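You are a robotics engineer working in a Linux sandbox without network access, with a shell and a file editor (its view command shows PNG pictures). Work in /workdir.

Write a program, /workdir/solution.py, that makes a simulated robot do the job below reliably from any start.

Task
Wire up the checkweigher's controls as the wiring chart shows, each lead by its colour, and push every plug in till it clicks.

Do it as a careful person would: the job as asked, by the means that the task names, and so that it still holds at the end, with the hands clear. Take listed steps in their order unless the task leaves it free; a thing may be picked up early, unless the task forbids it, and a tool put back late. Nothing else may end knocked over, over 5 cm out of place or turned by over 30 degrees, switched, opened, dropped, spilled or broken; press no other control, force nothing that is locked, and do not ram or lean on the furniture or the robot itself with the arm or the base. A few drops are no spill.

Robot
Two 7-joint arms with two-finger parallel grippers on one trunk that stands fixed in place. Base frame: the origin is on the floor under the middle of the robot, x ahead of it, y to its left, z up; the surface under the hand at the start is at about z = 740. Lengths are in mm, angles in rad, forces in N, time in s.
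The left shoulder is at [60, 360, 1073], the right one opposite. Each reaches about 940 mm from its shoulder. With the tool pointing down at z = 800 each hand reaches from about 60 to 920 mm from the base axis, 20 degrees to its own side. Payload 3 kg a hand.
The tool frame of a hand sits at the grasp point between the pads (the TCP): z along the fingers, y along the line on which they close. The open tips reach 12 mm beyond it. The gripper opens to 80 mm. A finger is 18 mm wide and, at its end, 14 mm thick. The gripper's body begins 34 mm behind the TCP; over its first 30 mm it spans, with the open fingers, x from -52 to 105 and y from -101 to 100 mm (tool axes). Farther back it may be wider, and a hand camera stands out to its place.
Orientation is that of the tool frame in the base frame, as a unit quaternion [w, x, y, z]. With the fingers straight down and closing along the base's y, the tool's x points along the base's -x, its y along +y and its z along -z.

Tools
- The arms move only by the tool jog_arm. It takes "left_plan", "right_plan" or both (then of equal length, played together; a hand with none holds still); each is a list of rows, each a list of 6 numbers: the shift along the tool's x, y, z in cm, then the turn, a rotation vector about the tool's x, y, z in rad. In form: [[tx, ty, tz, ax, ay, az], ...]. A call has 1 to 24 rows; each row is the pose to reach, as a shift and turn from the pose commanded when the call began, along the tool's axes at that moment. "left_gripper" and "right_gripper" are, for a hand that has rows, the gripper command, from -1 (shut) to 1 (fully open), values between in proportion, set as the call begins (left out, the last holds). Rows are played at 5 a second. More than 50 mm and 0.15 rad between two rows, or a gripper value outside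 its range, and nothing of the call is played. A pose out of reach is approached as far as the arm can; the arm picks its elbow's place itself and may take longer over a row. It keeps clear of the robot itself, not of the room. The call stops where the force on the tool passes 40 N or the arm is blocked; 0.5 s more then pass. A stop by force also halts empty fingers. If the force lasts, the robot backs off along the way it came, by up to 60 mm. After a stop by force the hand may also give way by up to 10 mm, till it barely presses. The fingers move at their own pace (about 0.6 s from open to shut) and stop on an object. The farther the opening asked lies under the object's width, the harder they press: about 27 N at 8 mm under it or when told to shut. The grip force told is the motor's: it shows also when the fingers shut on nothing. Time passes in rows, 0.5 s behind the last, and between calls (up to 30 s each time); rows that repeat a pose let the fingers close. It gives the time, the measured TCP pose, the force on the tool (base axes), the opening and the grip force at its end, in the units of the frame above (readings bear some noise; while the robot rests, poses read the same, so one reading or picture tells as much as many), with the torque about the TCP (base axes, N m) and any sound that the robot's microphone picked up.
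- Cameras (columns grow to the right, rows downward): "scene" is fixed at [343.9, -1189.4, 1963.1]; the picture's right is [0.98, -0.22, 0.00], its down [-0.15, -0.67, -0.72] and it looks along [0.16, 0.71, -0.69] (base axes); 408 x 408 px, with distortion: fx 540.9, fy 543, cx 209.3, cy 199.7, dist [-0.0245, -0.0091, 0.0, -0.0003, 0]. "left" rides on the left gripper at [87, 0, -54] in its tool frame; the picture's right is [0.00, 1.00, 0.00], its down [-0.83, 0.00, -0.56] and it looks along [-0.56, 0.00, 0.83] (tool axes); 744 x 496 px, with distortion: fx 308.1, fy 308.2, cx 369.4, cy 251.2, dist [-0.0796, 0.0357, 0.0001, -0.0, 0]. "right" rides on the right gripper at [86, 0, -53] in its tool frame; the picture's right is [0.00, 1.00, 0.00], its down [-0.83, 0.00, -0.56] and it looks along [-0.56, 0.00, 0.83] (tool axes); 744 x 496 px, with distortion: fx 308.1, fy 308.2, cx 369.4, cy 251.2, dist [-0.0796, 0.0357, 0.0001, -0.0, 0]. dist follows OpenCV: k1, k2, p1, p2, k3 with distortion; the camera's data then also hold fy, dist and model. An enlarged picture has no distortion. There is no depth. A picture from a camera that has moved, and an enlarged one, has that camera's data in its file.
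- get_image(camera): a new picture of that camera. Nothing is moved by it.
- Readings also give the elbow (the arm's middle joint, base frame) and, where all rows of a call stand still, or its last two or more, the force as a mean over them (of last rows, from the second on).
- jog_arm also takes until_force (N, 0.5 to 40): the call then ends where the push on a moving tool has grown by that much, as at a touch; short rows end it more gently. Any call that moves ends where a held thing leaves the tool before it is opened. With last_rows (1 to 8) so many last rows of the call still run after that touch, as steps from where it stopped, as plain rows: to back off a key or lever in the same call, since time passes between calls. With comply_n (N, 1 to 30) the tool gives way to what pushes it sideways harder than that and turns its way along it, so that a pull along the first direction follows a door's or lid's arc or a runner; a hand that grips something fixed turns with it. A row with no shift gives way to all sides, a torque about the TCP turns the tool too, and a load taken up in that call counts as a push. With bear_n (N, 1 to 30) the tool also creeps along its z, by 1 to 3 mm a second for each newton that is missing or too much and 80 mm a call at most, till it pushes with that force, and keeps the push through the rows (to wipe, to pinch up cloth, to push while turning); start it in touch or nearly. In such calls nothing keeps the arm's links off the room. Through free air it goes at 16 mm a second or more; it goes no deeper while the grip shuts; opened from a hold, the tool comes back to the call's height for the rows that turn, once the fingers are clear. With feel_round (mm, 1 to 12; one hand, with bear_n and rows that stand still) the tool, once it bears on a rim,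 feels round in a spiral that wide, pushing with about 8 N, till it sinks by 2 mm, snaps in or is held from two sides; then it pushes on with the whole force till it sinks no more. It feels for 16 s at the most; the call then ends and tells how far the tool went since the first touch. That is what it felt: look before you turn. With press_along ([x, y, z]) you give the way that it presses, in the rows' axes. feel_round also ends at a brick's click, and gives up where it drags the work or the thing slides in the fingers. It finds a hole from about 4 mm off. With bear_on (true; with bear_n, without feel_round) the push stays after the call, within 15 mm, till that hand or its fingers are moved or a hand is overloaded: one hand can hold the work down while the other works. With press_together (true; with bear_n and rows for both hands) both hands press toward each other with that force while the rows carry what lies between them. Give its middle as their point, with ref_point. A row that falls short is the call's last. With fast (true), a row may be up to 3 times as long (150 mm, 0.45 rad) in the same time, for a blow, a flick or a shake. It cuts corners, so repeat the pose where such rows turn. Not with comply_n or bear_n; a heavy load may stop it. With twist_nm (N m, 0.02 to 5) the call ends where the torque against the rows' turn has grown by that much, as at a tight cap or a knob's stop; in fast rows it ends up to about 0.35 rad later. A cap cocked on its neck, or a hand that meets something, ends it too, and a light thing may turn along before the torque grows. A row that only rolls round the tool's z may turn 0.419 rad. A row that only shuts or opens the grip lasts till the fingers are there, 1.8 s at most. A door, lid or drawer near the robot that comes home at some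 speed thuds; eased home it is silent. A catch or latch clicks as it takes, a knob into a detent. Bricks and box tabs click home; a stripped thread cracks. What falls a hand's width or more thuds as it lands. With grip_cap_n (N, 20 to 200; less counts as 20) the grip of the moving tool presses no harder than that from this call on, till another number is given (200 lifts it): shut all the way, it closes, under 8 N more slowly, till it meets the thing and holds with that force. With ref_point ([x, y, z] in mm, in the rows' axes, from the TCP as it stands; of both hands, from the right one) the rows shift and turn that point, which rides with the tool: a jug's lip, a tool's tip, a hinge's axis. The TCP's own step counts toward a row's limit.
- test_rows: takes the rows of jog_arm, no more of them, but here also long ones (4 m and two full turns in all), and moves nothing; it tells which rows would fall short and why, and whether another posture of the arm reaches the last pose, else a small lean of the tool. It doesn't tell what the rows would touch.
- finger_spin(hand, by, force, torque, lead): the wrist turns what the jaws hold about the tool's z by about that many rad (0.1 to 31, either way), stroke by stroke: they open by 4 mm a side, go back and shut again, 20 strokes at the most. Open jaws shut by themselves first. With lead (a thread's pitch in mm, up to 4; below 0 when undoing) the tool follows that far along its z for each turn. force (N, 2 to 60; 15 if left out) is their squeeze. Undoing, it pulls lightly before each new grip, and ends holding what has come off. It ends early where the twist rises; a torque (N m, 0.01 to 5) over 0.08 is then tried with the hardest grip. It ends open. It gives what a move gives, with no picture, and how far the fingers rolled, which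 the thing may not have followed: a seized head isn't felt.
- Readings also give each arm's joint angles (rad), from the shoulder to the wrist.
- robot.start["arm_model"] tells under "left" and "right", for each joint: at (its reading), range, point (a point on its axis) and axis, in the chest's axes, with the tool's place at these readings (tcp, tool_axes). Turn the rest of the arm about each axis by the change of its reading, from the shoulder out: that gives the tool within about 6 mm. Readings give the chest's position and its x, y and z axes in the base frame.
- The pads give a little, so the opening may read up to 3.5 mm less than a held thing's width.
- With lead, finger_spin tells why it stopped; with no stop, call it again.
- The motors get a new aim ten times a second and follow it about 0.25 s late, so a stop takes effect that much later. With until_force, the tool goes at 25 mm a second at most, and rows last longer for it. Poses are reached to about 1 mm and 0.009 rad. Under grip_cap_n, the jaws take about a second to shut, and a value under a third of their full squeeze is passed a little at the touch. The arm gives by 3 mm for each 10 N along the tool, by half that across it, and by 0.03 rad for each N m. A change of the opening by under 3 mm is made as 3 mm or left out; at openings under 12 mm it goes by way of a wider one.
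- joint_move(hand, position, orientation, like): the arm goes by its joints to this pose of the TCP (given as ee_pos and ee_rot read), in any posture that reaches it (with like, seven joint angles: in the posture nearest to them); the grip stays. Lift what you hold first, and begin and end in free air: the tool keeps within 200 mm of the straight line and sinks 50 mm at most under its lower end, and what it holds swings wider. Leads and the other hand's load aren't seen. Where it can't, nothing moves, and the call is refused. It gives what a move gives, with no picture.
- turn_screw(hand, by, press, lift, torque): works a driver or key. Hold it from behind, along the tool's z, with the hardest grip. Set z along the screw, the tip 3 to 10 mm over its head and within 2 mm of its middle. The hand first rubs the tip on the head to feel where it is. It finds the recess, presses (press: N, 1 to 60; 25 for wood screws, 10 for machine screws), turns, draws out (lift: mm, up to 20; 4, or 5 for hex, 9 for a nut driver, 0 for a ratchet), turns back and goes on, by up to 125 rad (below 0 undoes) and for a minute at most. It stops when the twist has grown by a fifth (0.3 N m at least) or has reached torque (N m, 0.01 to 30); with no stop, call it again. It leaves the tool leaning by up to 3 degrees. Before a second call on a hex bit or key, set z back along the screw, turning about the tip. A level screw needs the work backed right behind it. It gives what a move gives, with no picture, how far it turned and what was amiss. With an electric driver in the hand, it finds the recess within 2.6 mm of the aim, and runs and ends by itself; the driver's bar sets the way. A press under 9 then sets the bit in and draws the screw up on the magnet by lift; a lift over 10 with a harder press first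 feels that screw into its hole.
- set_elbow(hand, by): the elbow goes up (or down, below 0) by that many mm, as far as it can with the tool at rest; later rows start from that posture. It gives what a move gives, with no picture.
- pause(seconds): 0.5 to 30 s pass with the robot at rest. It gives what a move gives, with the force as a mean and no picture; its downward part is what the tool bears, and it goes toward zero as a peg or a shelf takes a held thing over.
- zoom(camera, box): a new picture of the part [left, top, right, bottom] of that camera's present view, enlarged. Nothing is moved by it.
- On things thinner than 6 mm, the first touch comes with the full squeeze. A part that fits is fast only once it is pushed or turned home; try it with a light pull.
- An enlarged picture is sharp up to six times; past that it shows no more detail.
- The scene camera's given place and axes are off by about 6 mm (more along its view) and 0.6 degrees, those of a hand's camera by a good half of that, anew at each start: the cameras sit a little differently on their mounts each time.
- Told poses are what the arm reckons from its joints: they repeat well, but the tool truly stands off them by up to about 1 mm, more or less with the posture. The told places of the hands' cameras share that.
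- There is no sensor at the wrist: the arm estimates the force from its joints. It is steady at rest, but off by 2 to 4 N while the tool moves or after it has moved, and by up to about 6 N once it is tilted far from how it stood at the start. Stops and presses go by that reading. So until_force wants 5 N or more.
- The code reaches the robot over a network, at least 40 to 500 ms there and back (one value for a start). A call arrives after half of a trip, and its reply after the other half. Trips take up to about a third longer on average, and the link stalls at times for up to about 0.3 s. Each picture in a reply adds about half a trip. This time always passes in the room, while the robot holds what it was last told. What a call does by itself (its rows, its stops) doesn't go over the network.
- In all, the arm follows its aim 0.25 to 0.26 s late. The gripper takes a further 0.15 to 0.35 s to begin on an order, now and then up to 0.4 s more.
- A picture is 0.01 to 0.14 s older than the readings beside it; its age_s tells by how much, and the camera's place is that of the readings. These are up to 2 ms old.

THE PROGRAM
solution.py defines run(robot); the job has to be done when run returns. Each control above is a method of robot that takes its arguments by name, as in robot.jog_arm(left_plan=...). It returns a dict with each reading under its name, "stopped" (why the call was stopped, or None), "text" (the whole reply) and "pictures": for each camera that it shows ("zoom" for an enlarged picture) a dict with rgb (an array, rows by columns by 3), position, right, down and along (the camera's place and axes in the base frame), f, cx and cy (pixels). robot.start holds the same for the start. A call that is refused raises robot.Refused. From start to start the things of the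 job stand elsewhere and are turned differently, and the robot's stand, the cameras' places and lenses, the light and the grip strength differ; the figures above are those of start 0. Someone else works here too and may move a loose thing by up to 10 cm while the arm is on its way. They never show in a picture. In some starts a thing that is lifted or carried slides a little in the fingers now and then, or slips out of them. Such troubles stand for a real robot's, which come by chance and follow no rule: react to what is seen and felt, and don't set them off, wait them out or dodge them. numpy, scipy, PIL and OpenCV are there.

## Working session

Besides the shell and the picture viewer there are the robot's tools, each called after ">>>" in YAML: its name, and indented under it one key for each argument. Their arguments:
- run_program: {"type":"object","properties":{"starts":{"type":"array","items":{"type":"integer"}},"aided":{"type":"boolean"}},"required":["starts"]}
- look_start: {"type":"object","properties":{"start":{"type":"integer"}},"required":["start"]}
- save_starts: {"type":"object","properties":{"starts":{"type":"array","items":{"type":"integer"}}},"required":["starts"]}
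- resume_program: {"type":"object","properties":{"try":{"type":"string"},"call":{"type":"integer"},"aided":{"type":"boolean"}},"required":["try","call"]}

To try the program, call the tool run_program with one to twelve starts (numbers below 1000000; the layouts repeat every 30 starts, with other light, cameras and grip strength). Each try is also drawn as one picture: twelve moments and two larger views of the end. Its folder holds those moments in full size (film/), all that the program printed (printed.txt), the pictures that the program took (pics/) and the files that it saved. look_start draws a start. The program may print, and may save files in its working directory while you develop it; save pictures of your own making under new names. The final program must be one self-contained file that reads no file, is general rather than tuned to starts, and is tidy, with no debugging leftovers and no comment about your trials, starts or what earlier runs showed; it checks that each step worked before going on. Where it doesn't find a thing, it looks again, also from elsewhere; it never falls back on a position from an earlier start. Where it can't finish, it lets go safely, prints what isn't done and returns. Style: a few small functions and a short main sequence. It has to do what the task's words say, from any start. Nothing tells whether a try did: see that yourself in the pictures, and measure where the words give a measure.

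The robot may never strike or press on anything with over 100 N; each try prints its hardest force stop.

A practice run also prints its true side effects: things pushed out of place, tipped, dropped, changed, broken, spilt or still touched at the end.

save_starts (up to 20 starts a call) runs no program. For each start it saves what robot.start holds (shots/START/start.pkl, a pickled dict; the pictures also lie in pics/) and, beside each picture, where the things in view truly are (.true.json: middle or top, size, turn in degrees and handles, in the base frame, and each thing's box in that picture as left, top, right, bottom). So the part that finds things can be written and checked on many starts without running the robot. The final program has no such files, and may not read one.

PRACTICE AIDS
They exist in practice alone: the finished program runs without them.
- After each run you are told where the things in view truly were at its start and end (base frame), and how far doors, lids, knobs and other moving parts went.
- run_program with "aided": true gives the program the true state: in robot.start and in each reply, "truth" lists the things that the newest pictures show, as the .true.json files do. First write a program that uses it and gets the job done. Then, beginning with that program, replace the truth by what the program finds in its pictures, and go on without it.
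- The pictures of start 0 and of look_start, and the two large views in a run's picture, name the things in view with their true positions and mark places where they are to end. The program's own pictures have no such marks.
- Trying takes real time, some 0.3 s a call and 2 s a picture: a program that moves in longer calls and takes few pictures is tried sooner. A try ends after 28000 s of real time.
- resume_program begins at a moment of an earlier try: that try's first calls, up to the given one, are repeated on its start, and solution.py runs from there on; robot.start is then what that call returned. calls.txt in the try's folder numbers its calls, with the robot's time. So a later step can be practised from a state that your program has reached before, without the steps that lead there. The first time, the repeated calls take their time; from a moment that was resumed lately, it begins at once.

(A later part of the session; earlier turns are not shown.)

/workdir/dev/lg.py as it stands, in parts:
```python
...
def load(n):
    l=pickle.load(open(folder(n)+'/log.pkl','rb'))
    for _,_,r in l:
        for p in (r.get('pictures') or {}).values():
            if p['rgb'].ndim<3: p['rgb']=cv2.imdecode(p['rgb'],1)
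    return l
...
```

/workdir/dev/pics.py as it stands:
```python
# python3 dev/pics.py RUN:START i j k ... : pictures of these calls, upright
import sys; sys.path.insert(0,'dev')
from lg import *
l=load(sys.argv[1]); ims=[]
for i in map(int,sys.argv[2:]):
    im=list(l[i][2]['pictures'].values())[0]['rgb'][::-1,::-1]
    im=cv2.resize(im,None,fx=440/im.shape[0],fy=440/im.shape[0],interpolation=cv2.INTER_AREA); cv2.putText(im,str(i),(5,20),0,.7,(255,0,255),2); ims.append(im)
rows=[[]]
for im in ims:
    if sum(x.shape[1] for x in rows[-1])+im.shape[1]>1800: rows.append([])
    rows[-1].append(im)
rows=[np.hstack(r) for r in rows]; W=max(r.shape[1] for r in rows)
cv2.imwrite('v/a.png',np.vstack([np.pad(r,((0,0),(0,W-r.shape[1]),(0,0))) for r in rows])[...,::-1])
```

View /workdir/v/a.png

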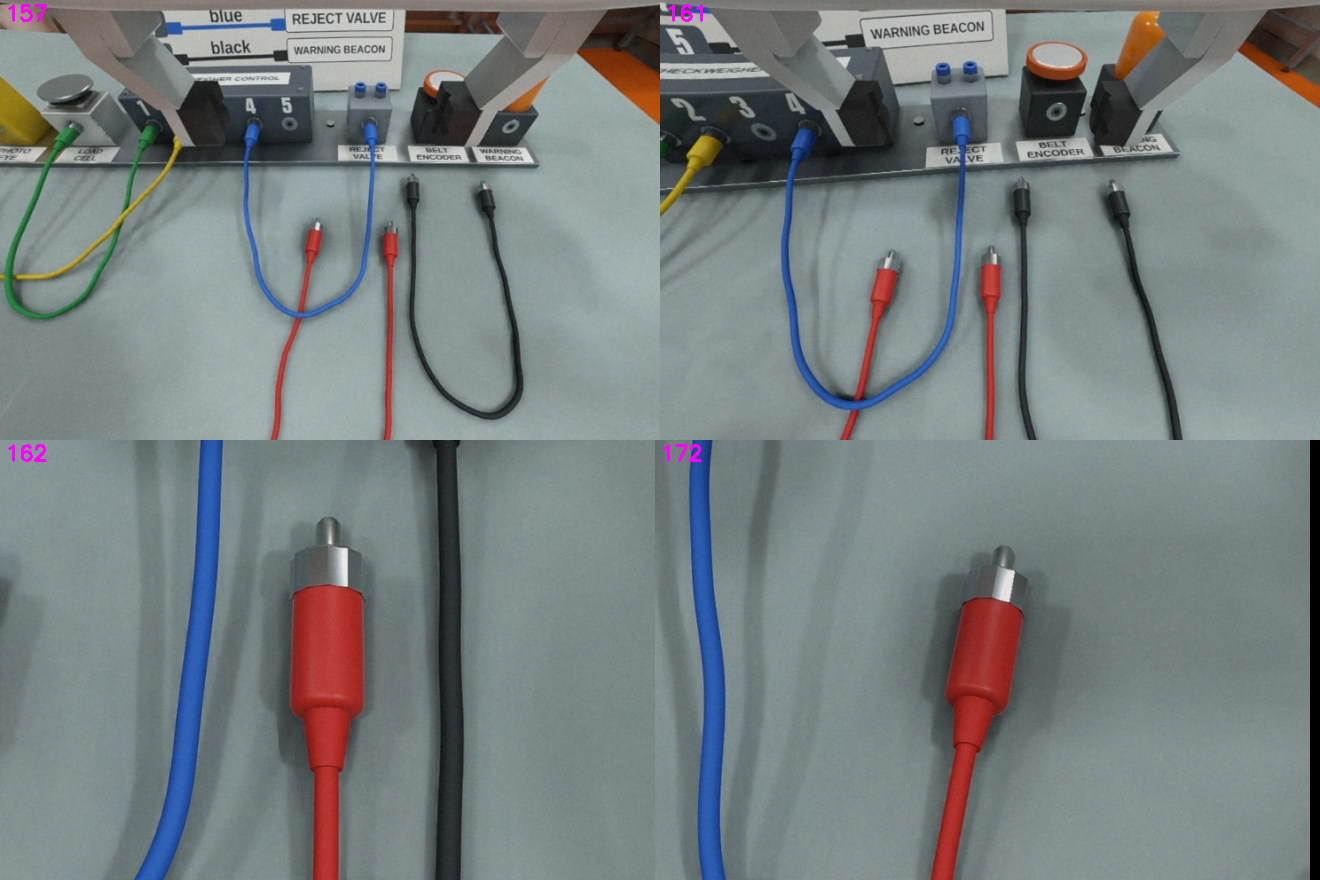

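```bash
cd /workdir && grep -n "black\|entry\|close" runs/027_start26/dbg.txt | sed -n '17,40p' | cut -c1-120; python3 dev/lg.py 27:26 199 250 black | grep -v zoom | cut -c1-260 | sed 's/stopped in row.*as was asked[^[]*/STOP /'; python3 dev/pics.py 27:26 200 204 213 222 225 232
```

```text
79:#201  seen black [-100.1 -279.5] -58.71 0.86 0.48
80:#202  seen black [-147.2 -335.2] -48.19 0.86 0.50
81:#202 black warning beacon right
82:#205   close [-148.1 -336.1] -48.67 0.62
83:#205   entry 0 0 covered -0.00 -> -0.00
86:#214   held [0.6 -0.4 -0.6] 0.15 0.50 13.30 black
89:#223  seen black [-91.9 -280.9] -73.65 0.80 0.47
90:#223 black port 5 right
91:#226   close [-94.6 -281.8] -67.80 0.51
92:#226   entry 0 -11 covered 143.84 -> 7.41
95:#233  seen black [-77.6 -265.8] -56.51 0.82 0.46
96:#233 black port 5 right
97:#236   close [-79.4 -268.8] -50.80 0.41
98:#236   entry 5 -21 covered 210.80 -> 12.67
101:#243  seen black [-65.3 -248.8] -49.00 0.85 0.43
102:#243 black port 5 right
103:#246   close [-65.6 -251.4] -46.26 0.45
104:#246   entry -12 -32 covered 169.40 -> 20.91
107:#255  seen black [-51.1 -249.3] -56.22 0.80 0.41
108:#255 black port 5 right
109:#258   close [-51.4 -251.5] -53.59 0.43
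110:#258   entry -50 0 covered 304.42 -> 24.78
112:#267  seen black [-52.7 -299.3] -82.13 0.57 0.50
113:#267 black port 5 right
199 346.7 10 {'right_gripper': 1.0} [469.6, -189.8, 929.8] [-0.4, 1.5, -0.2] 79.9  [] [([563.0, -255.0, 747.0], -149.0, 90), ([516.0, -310.0, 747.0], -138.0, 90)]
200 get_image {'camera': 'right'}
203 352.3 10 {'right_gripper': 1.0} [521.8, -317.5, 877.1] [-0.6, -0.4, 0.5] 79.9  [] [([563.0, -255.0, 747.0], -149.0, 90), ([516.0, -310.0, 747.0], -138.0, 90)]
204 get_image {'camera': 'right'}
206 359.4 7 {'right_gripper': np.float64(-0.42500000000000004)} [510.1, -304.0, 784.7] [-0.7, 0.8, -0.1] 22.8  [] [([563.0, -255.0, 747.0], -149.0, 90), ([516.0, -310.0, 747.0], -138.0, 90)]
207 361.5 7 {'until_force': 7} [509.8, -304.6, 760.8] [0.4, 0.9, -0.4] 22.8  [] [([563.0, -255.0, 747.0], -149.0, 90), ([516.0, -310.0, 747.0], -138.0, 90)]
208 362.7 3 {'until_force': 7} [510.4, -304.5, 755.5] [0.3, -0.8, 0.2] 22.8  [] [([563.0, -255.0, 747.0], -149.0, 90), ([516.0, -310.0, 747.0], -138.0, 90)]
209 364.2 2 {'right_gripper': -1.0} [510.4, -304.5, 755.5] [0.3, -0.6, 0.2] 13.3  [] [([563.0, -255.0, 748.0], -149.0, 90), ([515.0, -311.0, 748.0], -139.0, 90)]
210 366.0 6 {} [495.7, -288.4, 775.2] [0.5, -0.8, -1.3] 13.3  [] [([563.0, -255.0, 748.0], -149.0, 89), ([501.0, -295.0, 767.0], -139.0, 90)]
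211 367.3 3 {} [495.5, -288.1, 817.7] [-0.8, 0.6, 0.0] 13.3  [] [([564.0, -255.0, 748.0], -149.0, 89), ([501.0, -295.0, 809.0], -138.0, 90)]
212 369.9 10 {} [603.6, -300.6, 825.6] [0.1, -0.1, -0.1] 13.3  [] [([567.0, -255.0, 749.0], -154.0, 83), ([611.0, -302.0, 817.0], -90.0, 90)]
213 get_image {'camera': 'right'}
215 373.3 9 {} [622.8, -324.3, 789.4] [0.9, 0.0, -0.6] 13.3  [] [([566.0, -256.0, 750.0], -156.0, 81), ([630.0, -325.0, 781.0], -90.0, 90)]
216 374.2 1 {} [624.6, -325.0, 788.3] [-0.7, 0.1, 0.6] 13.3  [] [([567.0, -256.0, 750.0], -156.0, 81), ([632.0, -326.0, 779.0], -90.0, 90)]
217 376.4 8 {} [637.3, -324.3, 788.8] [-19.6, 0.7, 5.0] 13.3  ['heard: snap'] [([567.0, -256.0, 750.0], -157.0, 81), ([645.0, -325.0, 780.0], -90.0, 90)]
218 377.4 2 {} [637.3, -324.3, 788.7] [-2.5, 0.8, 1.0] 13.3  [] [([567.0, -256.0, 750.0], -157.0, 81), ([645.0, -325.0, 780.0], -90.0, 90)]
219 378.7 2 {'right_gripper': -0.375} [638.6, -324.7, 788.7] [0.0, 1.2, 0.7] 25.2  [] [([567.0, -256.0, 750.0], -157.0, 81), ([645.0, -325.0, 780.0], -90.0, 90)]
220 380.3 5 {} [602.8, -324.9, 865.5] [0.3, 0.6, 0.4] 25.2  [] [([567.0, -256.0, 750.0], -157.0, 81), ([645.0, -325.0, 780.0], -90.0, 90)]
221 382.8 9 {'right_gripper': 1.0} [469.2, -189.7, 930.2] [0.3, 1.3, 0.0] 79.6  [] [([567.0, -256.0, 750.0], -157.0, 81), ([645.0, -325.0, 780.0], -90.0, 90)]
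222 get_image {'camera': 'right'}
224 387.5 12 {'right_gripper': 1.0} [574.6, -265.4, 877.8] [-0.9, 1.6, -0.6] 79.6  [] [([567.0, -256.0, 750.0], -157.0, 81), ([645.0, -325.0, 780.0], -90.0, 90)]
225 get_image {'camera': 'right'}
227 392.2 8 {'right_gripper': np.float64(-0.012499999999999956)} [556.5, -259.6, 785.7] [0.6, -0.1, 0.1] 39.8  [] [([567.0, -256.0, 750.0], -157.0, 81), ([645.0, -325.0, 780.0], -90.0, 90)]
228 395.0 10 {'until_force': 7} [564.7, -250.7, 768.8] [1.0, -0.6, 1.7] 39.4 STOP [] [([576.0, -246.0, 747.0], -155.0, 90), ([645.0, -325.0, 780.0], -90.0, 90)]
229 396.0 2 {'right_gripper': np.float64(-0.012499999999999956)} [563.8, -250.6, 768.7] [0.6, -0.5, 2.9] 39.8  [] [([576.0, -246.0, 747.0], -155.0, 90), ([645.0, -325.0, 780.0], -90.0, 90)]
230 397.7 5 {} [535.0, -228.9, 845.0] [0.9, 0.8, -1.0] 39.8  [] [([583.0, -242.0, 749.0], -143.0, 82), ([645.0, -325.0, 780.0], -90.0, 90)]
231 400.3 10 {'right_gripper': 1.0} [468.9, -188.9, 929.6] [0.6, 1.3, 0.0] 79.6  [] [([583.0, -242.0, 749.0], -143.0, 82), ([645.0, -325.0, 780.0], -90.0, 90)]
232 get_image {'camera': 'right'}
234 404.9 11 {'right_gripper': 1.0} [610.0, -235.4, 876.2] [-0.7, 1.2, 1.1] 79.6  [] [([583.0, -242.0, 749.0], -143.0, 82), ([645.0, -325.0, 780.0], -90.0, 90)]
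235 get_image {'camera': 'right'}
237 409.5 8 {'right_gripper': np.float64(-0.15000000000000002)} [571.2, -258.2, 784.6] [-0.3, -0.2, -0.5] 34.3  [] [([583.0, -242.0, 749.0], -143.0, 82), ([645.0, -325.0, 780.0], -90.0, 90)]
238 412.8 16 {'until_force': 7} [581.6, -239.5, 770.1] [-1.2, -0.5, 1.2] 34.3 STOP [] [([591.0, -227.0, 747.0], -157.0, 90), ([645.0, -325.0, 780.0], -90.0, 90)]
239 413.9 2 {'right_gripper': np.float64(-0.15000000000000002)} [581.2, -240.4, 770.1] [-0.8, 0.5, 0.8] 34.3  [] [([591.0, -228.0, 747.0], -157.0, 90), ([645.0, -325.0, 780.0], -90.0, 90)]
240 415.5 5 {} [550.7, -221.4, 846.4] [0.2, 0.5, 0.2] 34.3  [] [([597.0, -225.0, 749.0], -137.0, 85), ([645.0, -325.0, 780.0], -90.0, 90)]
241 418.0 9 {'right_gripper': 1.0} [468.8, -190.3, 929.8] [0.4, 0.7, -0.1] 79.6  [] [([597.0, -225.0, 749.0], -137.0, 85), ([645.0, -325.0, 780.0], -90.0, 90)]
242 get_image {'camera': 'right'}
244 422.2 10 {'right_gripper': 1.0} [584.1, -248.1, 877.2] [-0.6, 1.1, 0.3] 79.6  [] [([597.0, -225.0, 749.0], -137.0, 85), ([645.0, -325.0, 780.0], -90.0, 90)]
245 get_image {'camera': 'right'}
247 427.0 8 {'right_gripper': np.float64(-0.15000000000000002)} [566.3, -244.4, 784.3] [0.2, -1.0, 0.9] 34.0  [] [([597.0, -225.0, 749.0], -137.0, 85), ([645.0, -325.0, 780.0], -90.0, 90)]
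248 431.3 18 {'until_force': 7} [590.7, -219.5, 761.4] [-1.9, 1.0, 3.3] 34.0  [] [([618.0, -223.0, 747.0], -169.0, 90), ([645.0, -325.0, 780.0], -90.0, 90)]
249 432.7 3 {'until_force': 7} [590.8, -219.4, 761.3] [-1.5, 0.1, 1.7] 34.0 STOP [] [([618.0, -223.0, 747.0], -169.0, 90), ([645.0, -325.0, 780.0], -90.0, 90)]
250 434.4 2 {'right_gripper': -1.0} [591.6, -220.6, 761.0] [-0.6, 1.3, -0.5] 0.0  [] [([616.0, -237.0, 748.0], -162.0, 88), ([645.0, -325.0, 780.0], -90.0, 90)]
```

View /workdir/v/a.png

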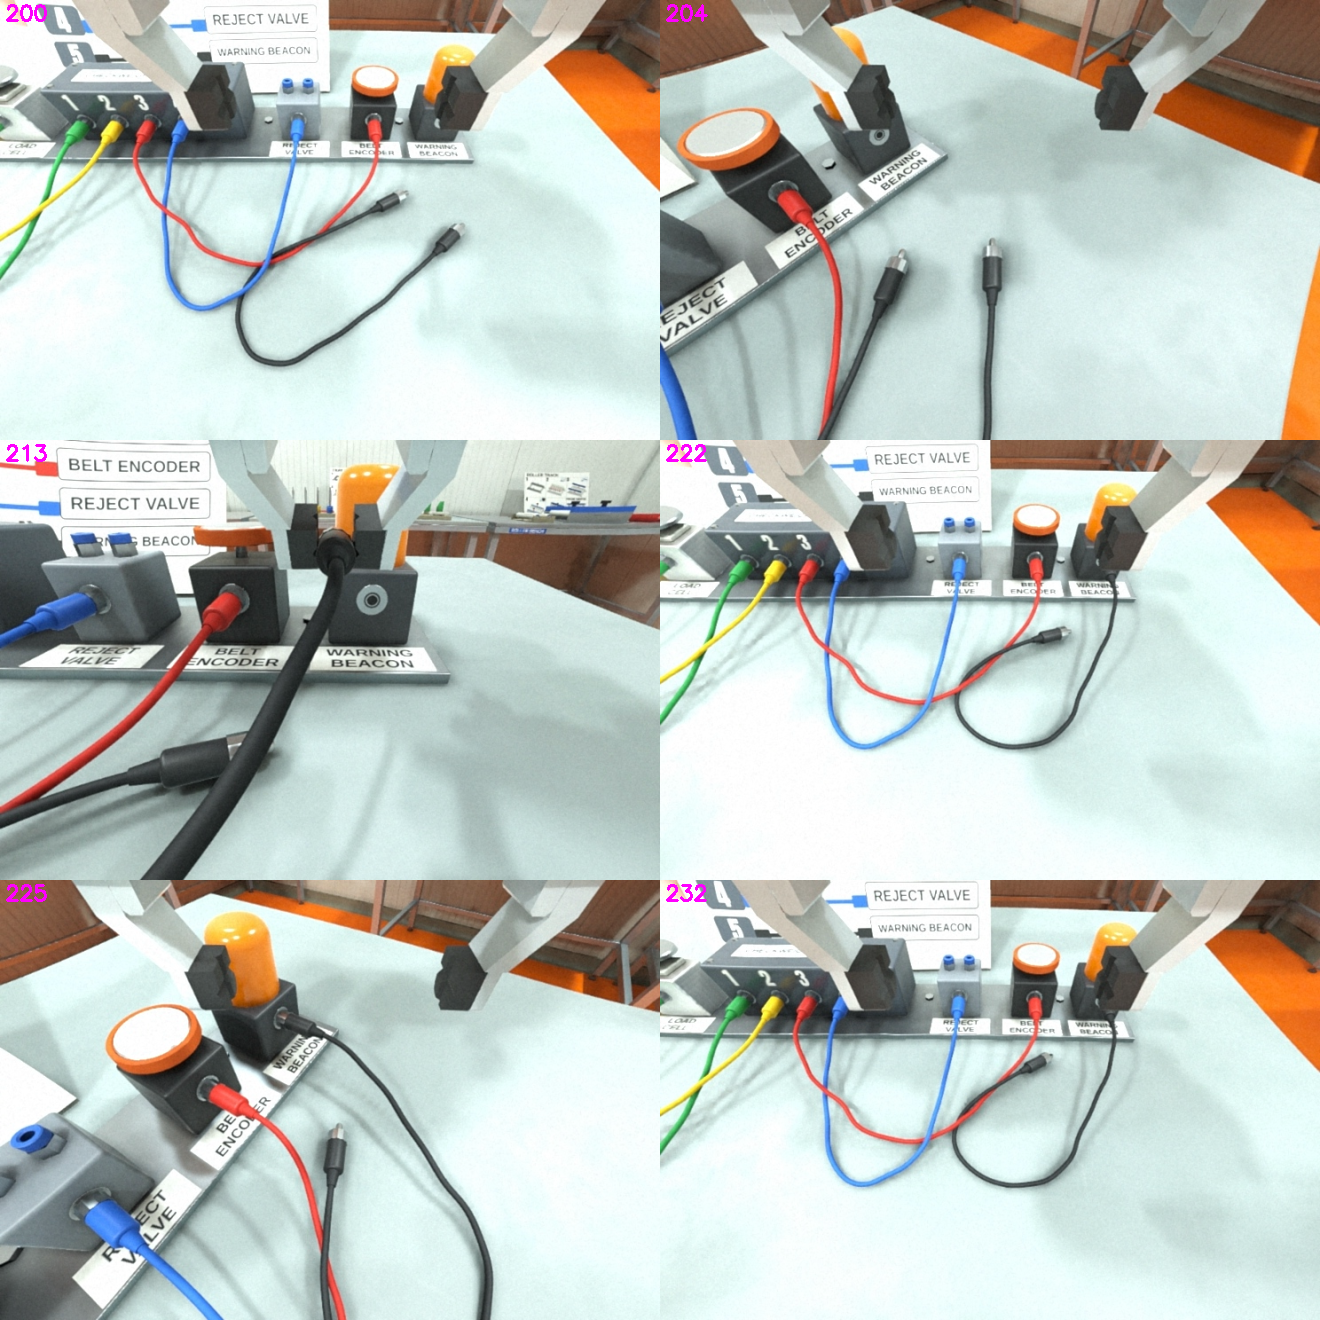

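```bash
cd /workdir && awk '{n=substr($1,2)+0} n>=186 && n<=470' runs/027_start58/dbg.txt | grep -v "seen\|sight\|before" | cut -c1-110 | head -90; python3 dev/pics.py 27:58 132 211 223 231 259 280 318 329 358
```

```text
#190 red port 3 right
#193   close [-160.9 -78.9] 9.74 0.55
#193   entry 40 -12 covered 510.55 -> 20.52
#197   grasp [0.3 -0.7 -0.4] 13.20 [0.9 2.2 3.2]
#202   held [-4.1 0.5 0.2] -0.33 0.54 13.20 red
#205   push [9.4 0.4 -0.1] [-24.1 -7.6 8.1] 13.20 heard: snap
#211 red belt encoder right
#214   close [-149.1 -136.8] -4.56 0.59
#214   entry 40 11 covered 162.41 -> 25.25
#218   grasp [0.1 -0.7 -0.8] 13.50 [0.6 2.1 2.6]
#223   held [-4.2 -0.3 -0.9] 3.74 0.36 13.50 red
#226   push [12.9 -0.8 -0.2] [-14.1 -0.1 5.8] 13.50 
#227   push [13.3 -0.8 -0.4] [-27.0 -0.9 8.6] 13.50 
#231   held [-1.7 0.4 0.1] -2.98 0.36 13.50 red
#234   push [14.1 0.2 -1.2] [-6.1 2.6 1.6] 13.50 
#235   push [15.8 0.2 -1.4] [-14.9 1.1 2.9] 13.50 
#239   held [-0.1 0.3 -0.0] -2.66 0.36 13.20 red
#242   push [14.3 0.0 -1.0] [-4.1 1.9 -1.1] 13.20 
#243   push [16.8 -0.2 -1.1] [-11.2 0.2 1.3] 13.20 
#247   held [0.1 0.8 0.2] -3.31 0.35 13.20 red
#250   push [15.0 0.4 -1.3] [-6.1 1.6 3.0] 13.20 
#251   push [16.8 0.5 -1.2] [-12.3 1.5 4.1] 13.20 
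#260 red belt encoder right
#263   close [-91.4 -137.3] 38.36 0.44
#263   entry 0 0 covered 0.00 -> 0.00
#267   grasp [-0.4 -0.7 -0.6] 13.50 [0.4 2.1 3.1]
#272   held [1.4 0.6 2.4] -6.63 0.45 13.50 red
#275   push [9.5 0.0 -0.7] [-22.0 0.2 6.2] 13.50 heard: snap
#282 black warning beacon right
#285   close [-122.5 -240.1] -26.00 0.43
#285   entry -49 0 covered 208.42 -> 21.61
#289   grasp [-0.2 -0.5 0.7] 4.30 [-1.7 1.3 4.6]
#297 black warning beacon right
#300   close [-97.4 -252.7] -27.57 0.44
#300   entry 40 -34 covered 185.71 -> 22.77
#305   grasp [-0.3 -0.5 -0.1] 13.50 [-0.5 0.7 1.5]
#310   held [-0.4 0.5 0.3] -0.15 0.57 13.50 black
#313   push [10.4 0.0 -0.7] [-18.9 0.6 3.4] 13.20 heard: snap
#319 black port 5 right
#322   close [-51.2 -204.1] -50.30 0.44
#322   entry 0 -85 covered 238.09 -> 15.42
#325    ! [] stopped in row 5 (right hand): the force on the tool changed by as much as was asked; the command
#325   grasp [-3.0 -3.3 12.5] 39.70 [-1.7 -2.4 1.0]
#330 black port 5 right
#333   close [-53.0 -203.2] -42.68 0.39
#333   entry -6 -74 covered 229.41 -> 23.61
#336    ! [] stopped in row 4 (right hand): the force on the tool changed by as much as was asked; the command
#337   grasp [-4.6 1.7 8.3] 13.00 [-6.0 -2.2 7.3]
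#340    ! ['heard: pop']  
#349 black port 5 right
#352   close [-68.1 -149.4] 16.85 0.46
#352   entry 10 3 covered 120.55 -> 33.44
#356   grasp [1.4 0.9 -0.6] 13.50 [0.8 2.9 3.2]
#361   held [-6.8 0.4 3.1] -7.47 0.39 13.50 black
#369 black port 5 right
#372   close [-84.8 -138.3] 9.87 0.39
#372   entry 18 2 covered 141.36 -> 24.70
#376   grasp [1.8 0.5 -0.6] 13.50 [1.6 2.4 4.4]
#381   held [-2.3 0.6 5.1] -14.57 0.30 13.50 black
#393 black port 5 right
#396   close [-88.2 -129.5] 17.58 0.39
#396   entry 11 0 covered 104.00 -> 23.68
#400   grasp [1.9 0.5 -0.9] 13.50 [0.5 1.4 2.1]
#405   held [0.4 0.7 8.0] -2.41 0.23 13.50 black
#410    ! ['heard: pop']  
#417 black port 5 right
#420   close [-107.3 -105.6] 23.21 0.41
#420   entry 0 0 covered 9.03 -> 9.03
#424   grasp [2.2 0.5 -0.8] 13.80 [0.9 1.8 3.9]
#429   held [0.2 -1.8 -3.1] -7.61 0.18 13.80 black
#432    ! [] stopped in row 7 (right hand): the force on the tool changed by as much as was asked; the command
#436  check warning beacon [0.1 1.0 0.0] -0.47 0.42 black
#438  check belt encoder [6.6 1.8 0.0] 1.90 0.21 black
#440  check belt encoder [6.2 -2.2 0.0] 1.23 0.25 black
#443    ! pushed again belt encoder 0 False 0.03 [0.3 0.9 1.8] 0.00
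#448  check reject valve [1.2 -0.9 0.0] -1.58 0.20 black
#450  check reject valve [5.6 1.2 0.0] 4.29 0.23 black
#453    ! pushed again reject valve 0 False 0.39 [0.5 1.1 2.6] 0.00
#458  check port 5 [-4.9 -1.0 0.0] -0.81 0.10 black
#460  check port 5 [5.9 -0.9 0.0] -3.93 0.13 black
#462  check port 4 [-0.1 0.0 0.0] 0.50 0.47 blue
#466  check port 3 [0.1 0.0 0.0] 1.14 0.48 red
#468  check port 2 [0.2 0.4 0.0] 0.02 0.51 yellow
#470  check port 1 [0.1 0.4 0.0] -0.21 0.44 greenTraceback (most recent call last):
  File "/workdir/dev/pics.py", line 6, in <module>
    im=list(l[i][2]['pictures'].values())[0]['rgb'][::-1,::-1]
       ~~~~~~~~~~~~~~~~~~~~~~~~~~~~~~~~~~^^^
IndexError: list index out of range
```

```bash
cd /workdir && python3 - <<'EOF'
import sys; sys.path.insert(0,'dev')
from lg import *
l=load('27:58')
print([(i,n[:4]) for i,(n,k,r) in enumerate(l[:420]) if n!='jog_arm' and i>125])
EOF
python3 dev/lg.py 27:58 215 227 red | grep -v zoom | cut -c1-220;  python3 dev/pics.py 27:58 188 213 222 223 231 279 317 347
```

```text
[(126, 'zoom'), (134, 'get_'), (135, 'zoom'), (137, 'get_'), (138, 'zoom'), (144, 'get_'), (145, 'zoom'), (147, 'get_'), (148, 'zoom'), (154, 'get_'), (155, 'zoom'), (157, 'get_'), (158, 'zoom'), (165, 'get_'), (166, 'zoom'), (168, 'get_'), (169, 'zoom'), (177, 'get_'), (178, 'zoom'), (188, 'get_'), (189, 'zoom'), (190, 'zoom'), (192, 'get_'), (193, 'zoom'), (201, 'get_'), (202, 'zoom'), (210, 'get_'), (211, 'zoom'), (213, 'get_'), (214, 'zoom'), (222, 'get_'), (223, 'zoom'), (230, 'get_'), (231, 'zoom'), (238, 'get_'), (239, 'zoom'), (246, 'get_'), (247, 'zoom'), (259, 'get_'), (260, 'zoom'), (262, 'get_'), (263, 'zoom'), (271, 'get_'), (272, 'zoom'), (280, 'get_'), (281, 'zoom'), (282, 'zoom'), (284, 'get_'), (285, 'zoom'), (293, 'get_'), (294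, 'zoom'), (296, 'get_'), (297, 'zoom'), (299, 'get_'), (300, 'zoom'), (309, 'get_'), (310, 'zoom'), (318, 'get_'), (319, 'zoom'), (321, 'get_'), (322, 'zoom'), (329, 'get_'), (330, 'zoom'), (332, 'get_'), (333, 'zoom'), (341, 'get_'), (348, 'get_'), (349, 'zoom'), (351, 'get_'), (352, 'zoom'), (360, 'get_'), (361, 'zoom'), (368, 'get_'), (369, 'zoom'), (371, 'get_'), (372, 'zoom'), (380, 'get_'), (381, 'zoom'), (388, 'get_'), (389, 'zoom'), (390, 'zoom'), (392, 'get_'), (393, 'zoom'), (395, 'get_'), (396, 'zoom'), (404, 'get_'), (405, 'zoom'), (412, 'get_'), (413, 'zoom'), (414, 'zoom'), (416, 'get_'), (417, 'zoom'), (419, 'get_')]
215 394.3 7 {'right_gripper': np.float64(-0.42500000000000004)} [650.2, -99.1, 784.0] [0.4, 1.5, 1.0] 22.7  [] [([745.0, 30.0, 780.0], -90.0, 90), ([616.0, -107.0, 747.0], -94.0, 90)]
216 399.1 20 {'until_force': 7} [609.4, -106.6, 756.8] [0.9, 1.7, 2.4] 22.7  [] [([745.0, 30.0, 780.0], -90.0, 90), ([603.0, -108.0, 747.0], -105.0, 90)]
217 400.0 1 {'until_force': 7} [609.5, -106.7, 754.9] [-0.7, 1.4, 4.7] 22.4  [] [([745.0, 30.0, 780.0], -90.0, 90), ([603.0, -108.0, 747.0], -105.0, 89)]
218 401.7 2 {'right_gripper': -1.0} [609.5, -106.6, 755.0] [0.6, 2.1, 2.6] 13.5  [] [([745.0, 30.0, 780.0], -90.0, 90), ([603.0, -106.0, 747.0], -94.0, 91)]
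219 404.1 8 {} [628.4, -97.4, 775.6] [0.7, 0.7, 1.4] 13.5  [] [([745.0, 30.0, 780.0], -90.0, 90), ([623.0, -97.0, 768.0], -94.0, 91)]
220 405.4 3 {} [628.2, -97.7, 817.2] [0.2, 1.6, 0.3] 13.5  [] [([745.0, 30.0, 780.0], -90.0, 90), ([622.0, -97.0, 809.0], -94.0, 91)]
221 408.3 11 {} [703.9, -216.4, 825.7] [-0.8, 0.9, 0.9] 13.5  [] [([745.0, 30.0, 780.0], -90.0, 90), ([698.0, -216.0, 818.0], -89.0, 91)]
222 get_image {'camera': 'right'}
224 412.0 9 {} [728.4, -239.2, 788.8] [-0.3, 2.2, 1.5] 13.5  [] [([745.0, 30.0, 780.0], -90.0, 90), ([722.0, -239.0, 781.0], -90.0, 87)]
225 413.0 1 {} [731.2, -239.3, 788.7] [-0.2, 2.8, 1.6] 13.5  [] [([745.0, 30.0, 780.0], -90.0, 90), ([724.0, -239.0, 781.0], -90.0, 87)]
226 415.3 8 {} [747.2, -239.5, 789.0] [-14.1, -0.1, 5.8] 13.5  [] [([745.0, 30.0, 780.0], -90.0, 90), ([741.0, -240.0, 781.0], -91.0, 87)]
227 416.6 3 {} [747.6, -239.5, 789.0] [-27.0, -0.9, 8.6] 13.5  [] [([745.0, 30.0, 780.0], -90.0, 90), ([741.0, -240.0, 781.0], -91.0, 86)]Traceback (most recent call last):
  File "/workdir/dev/pics.py", line 6, in <module>
    im=list(l[i][2]['pictures'].values())[0]['rgb'][::-1,::-1]
       ~~~~~~~~~~~~~~~~~~~~~~~~~~~~~~~~~~^^^
IndexError: list index out of range
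```

```bash
cd /workdir && python3 dev/pics.py 27:58 137 188 213 223 231 280 318 348
```

```text
(no output)
```

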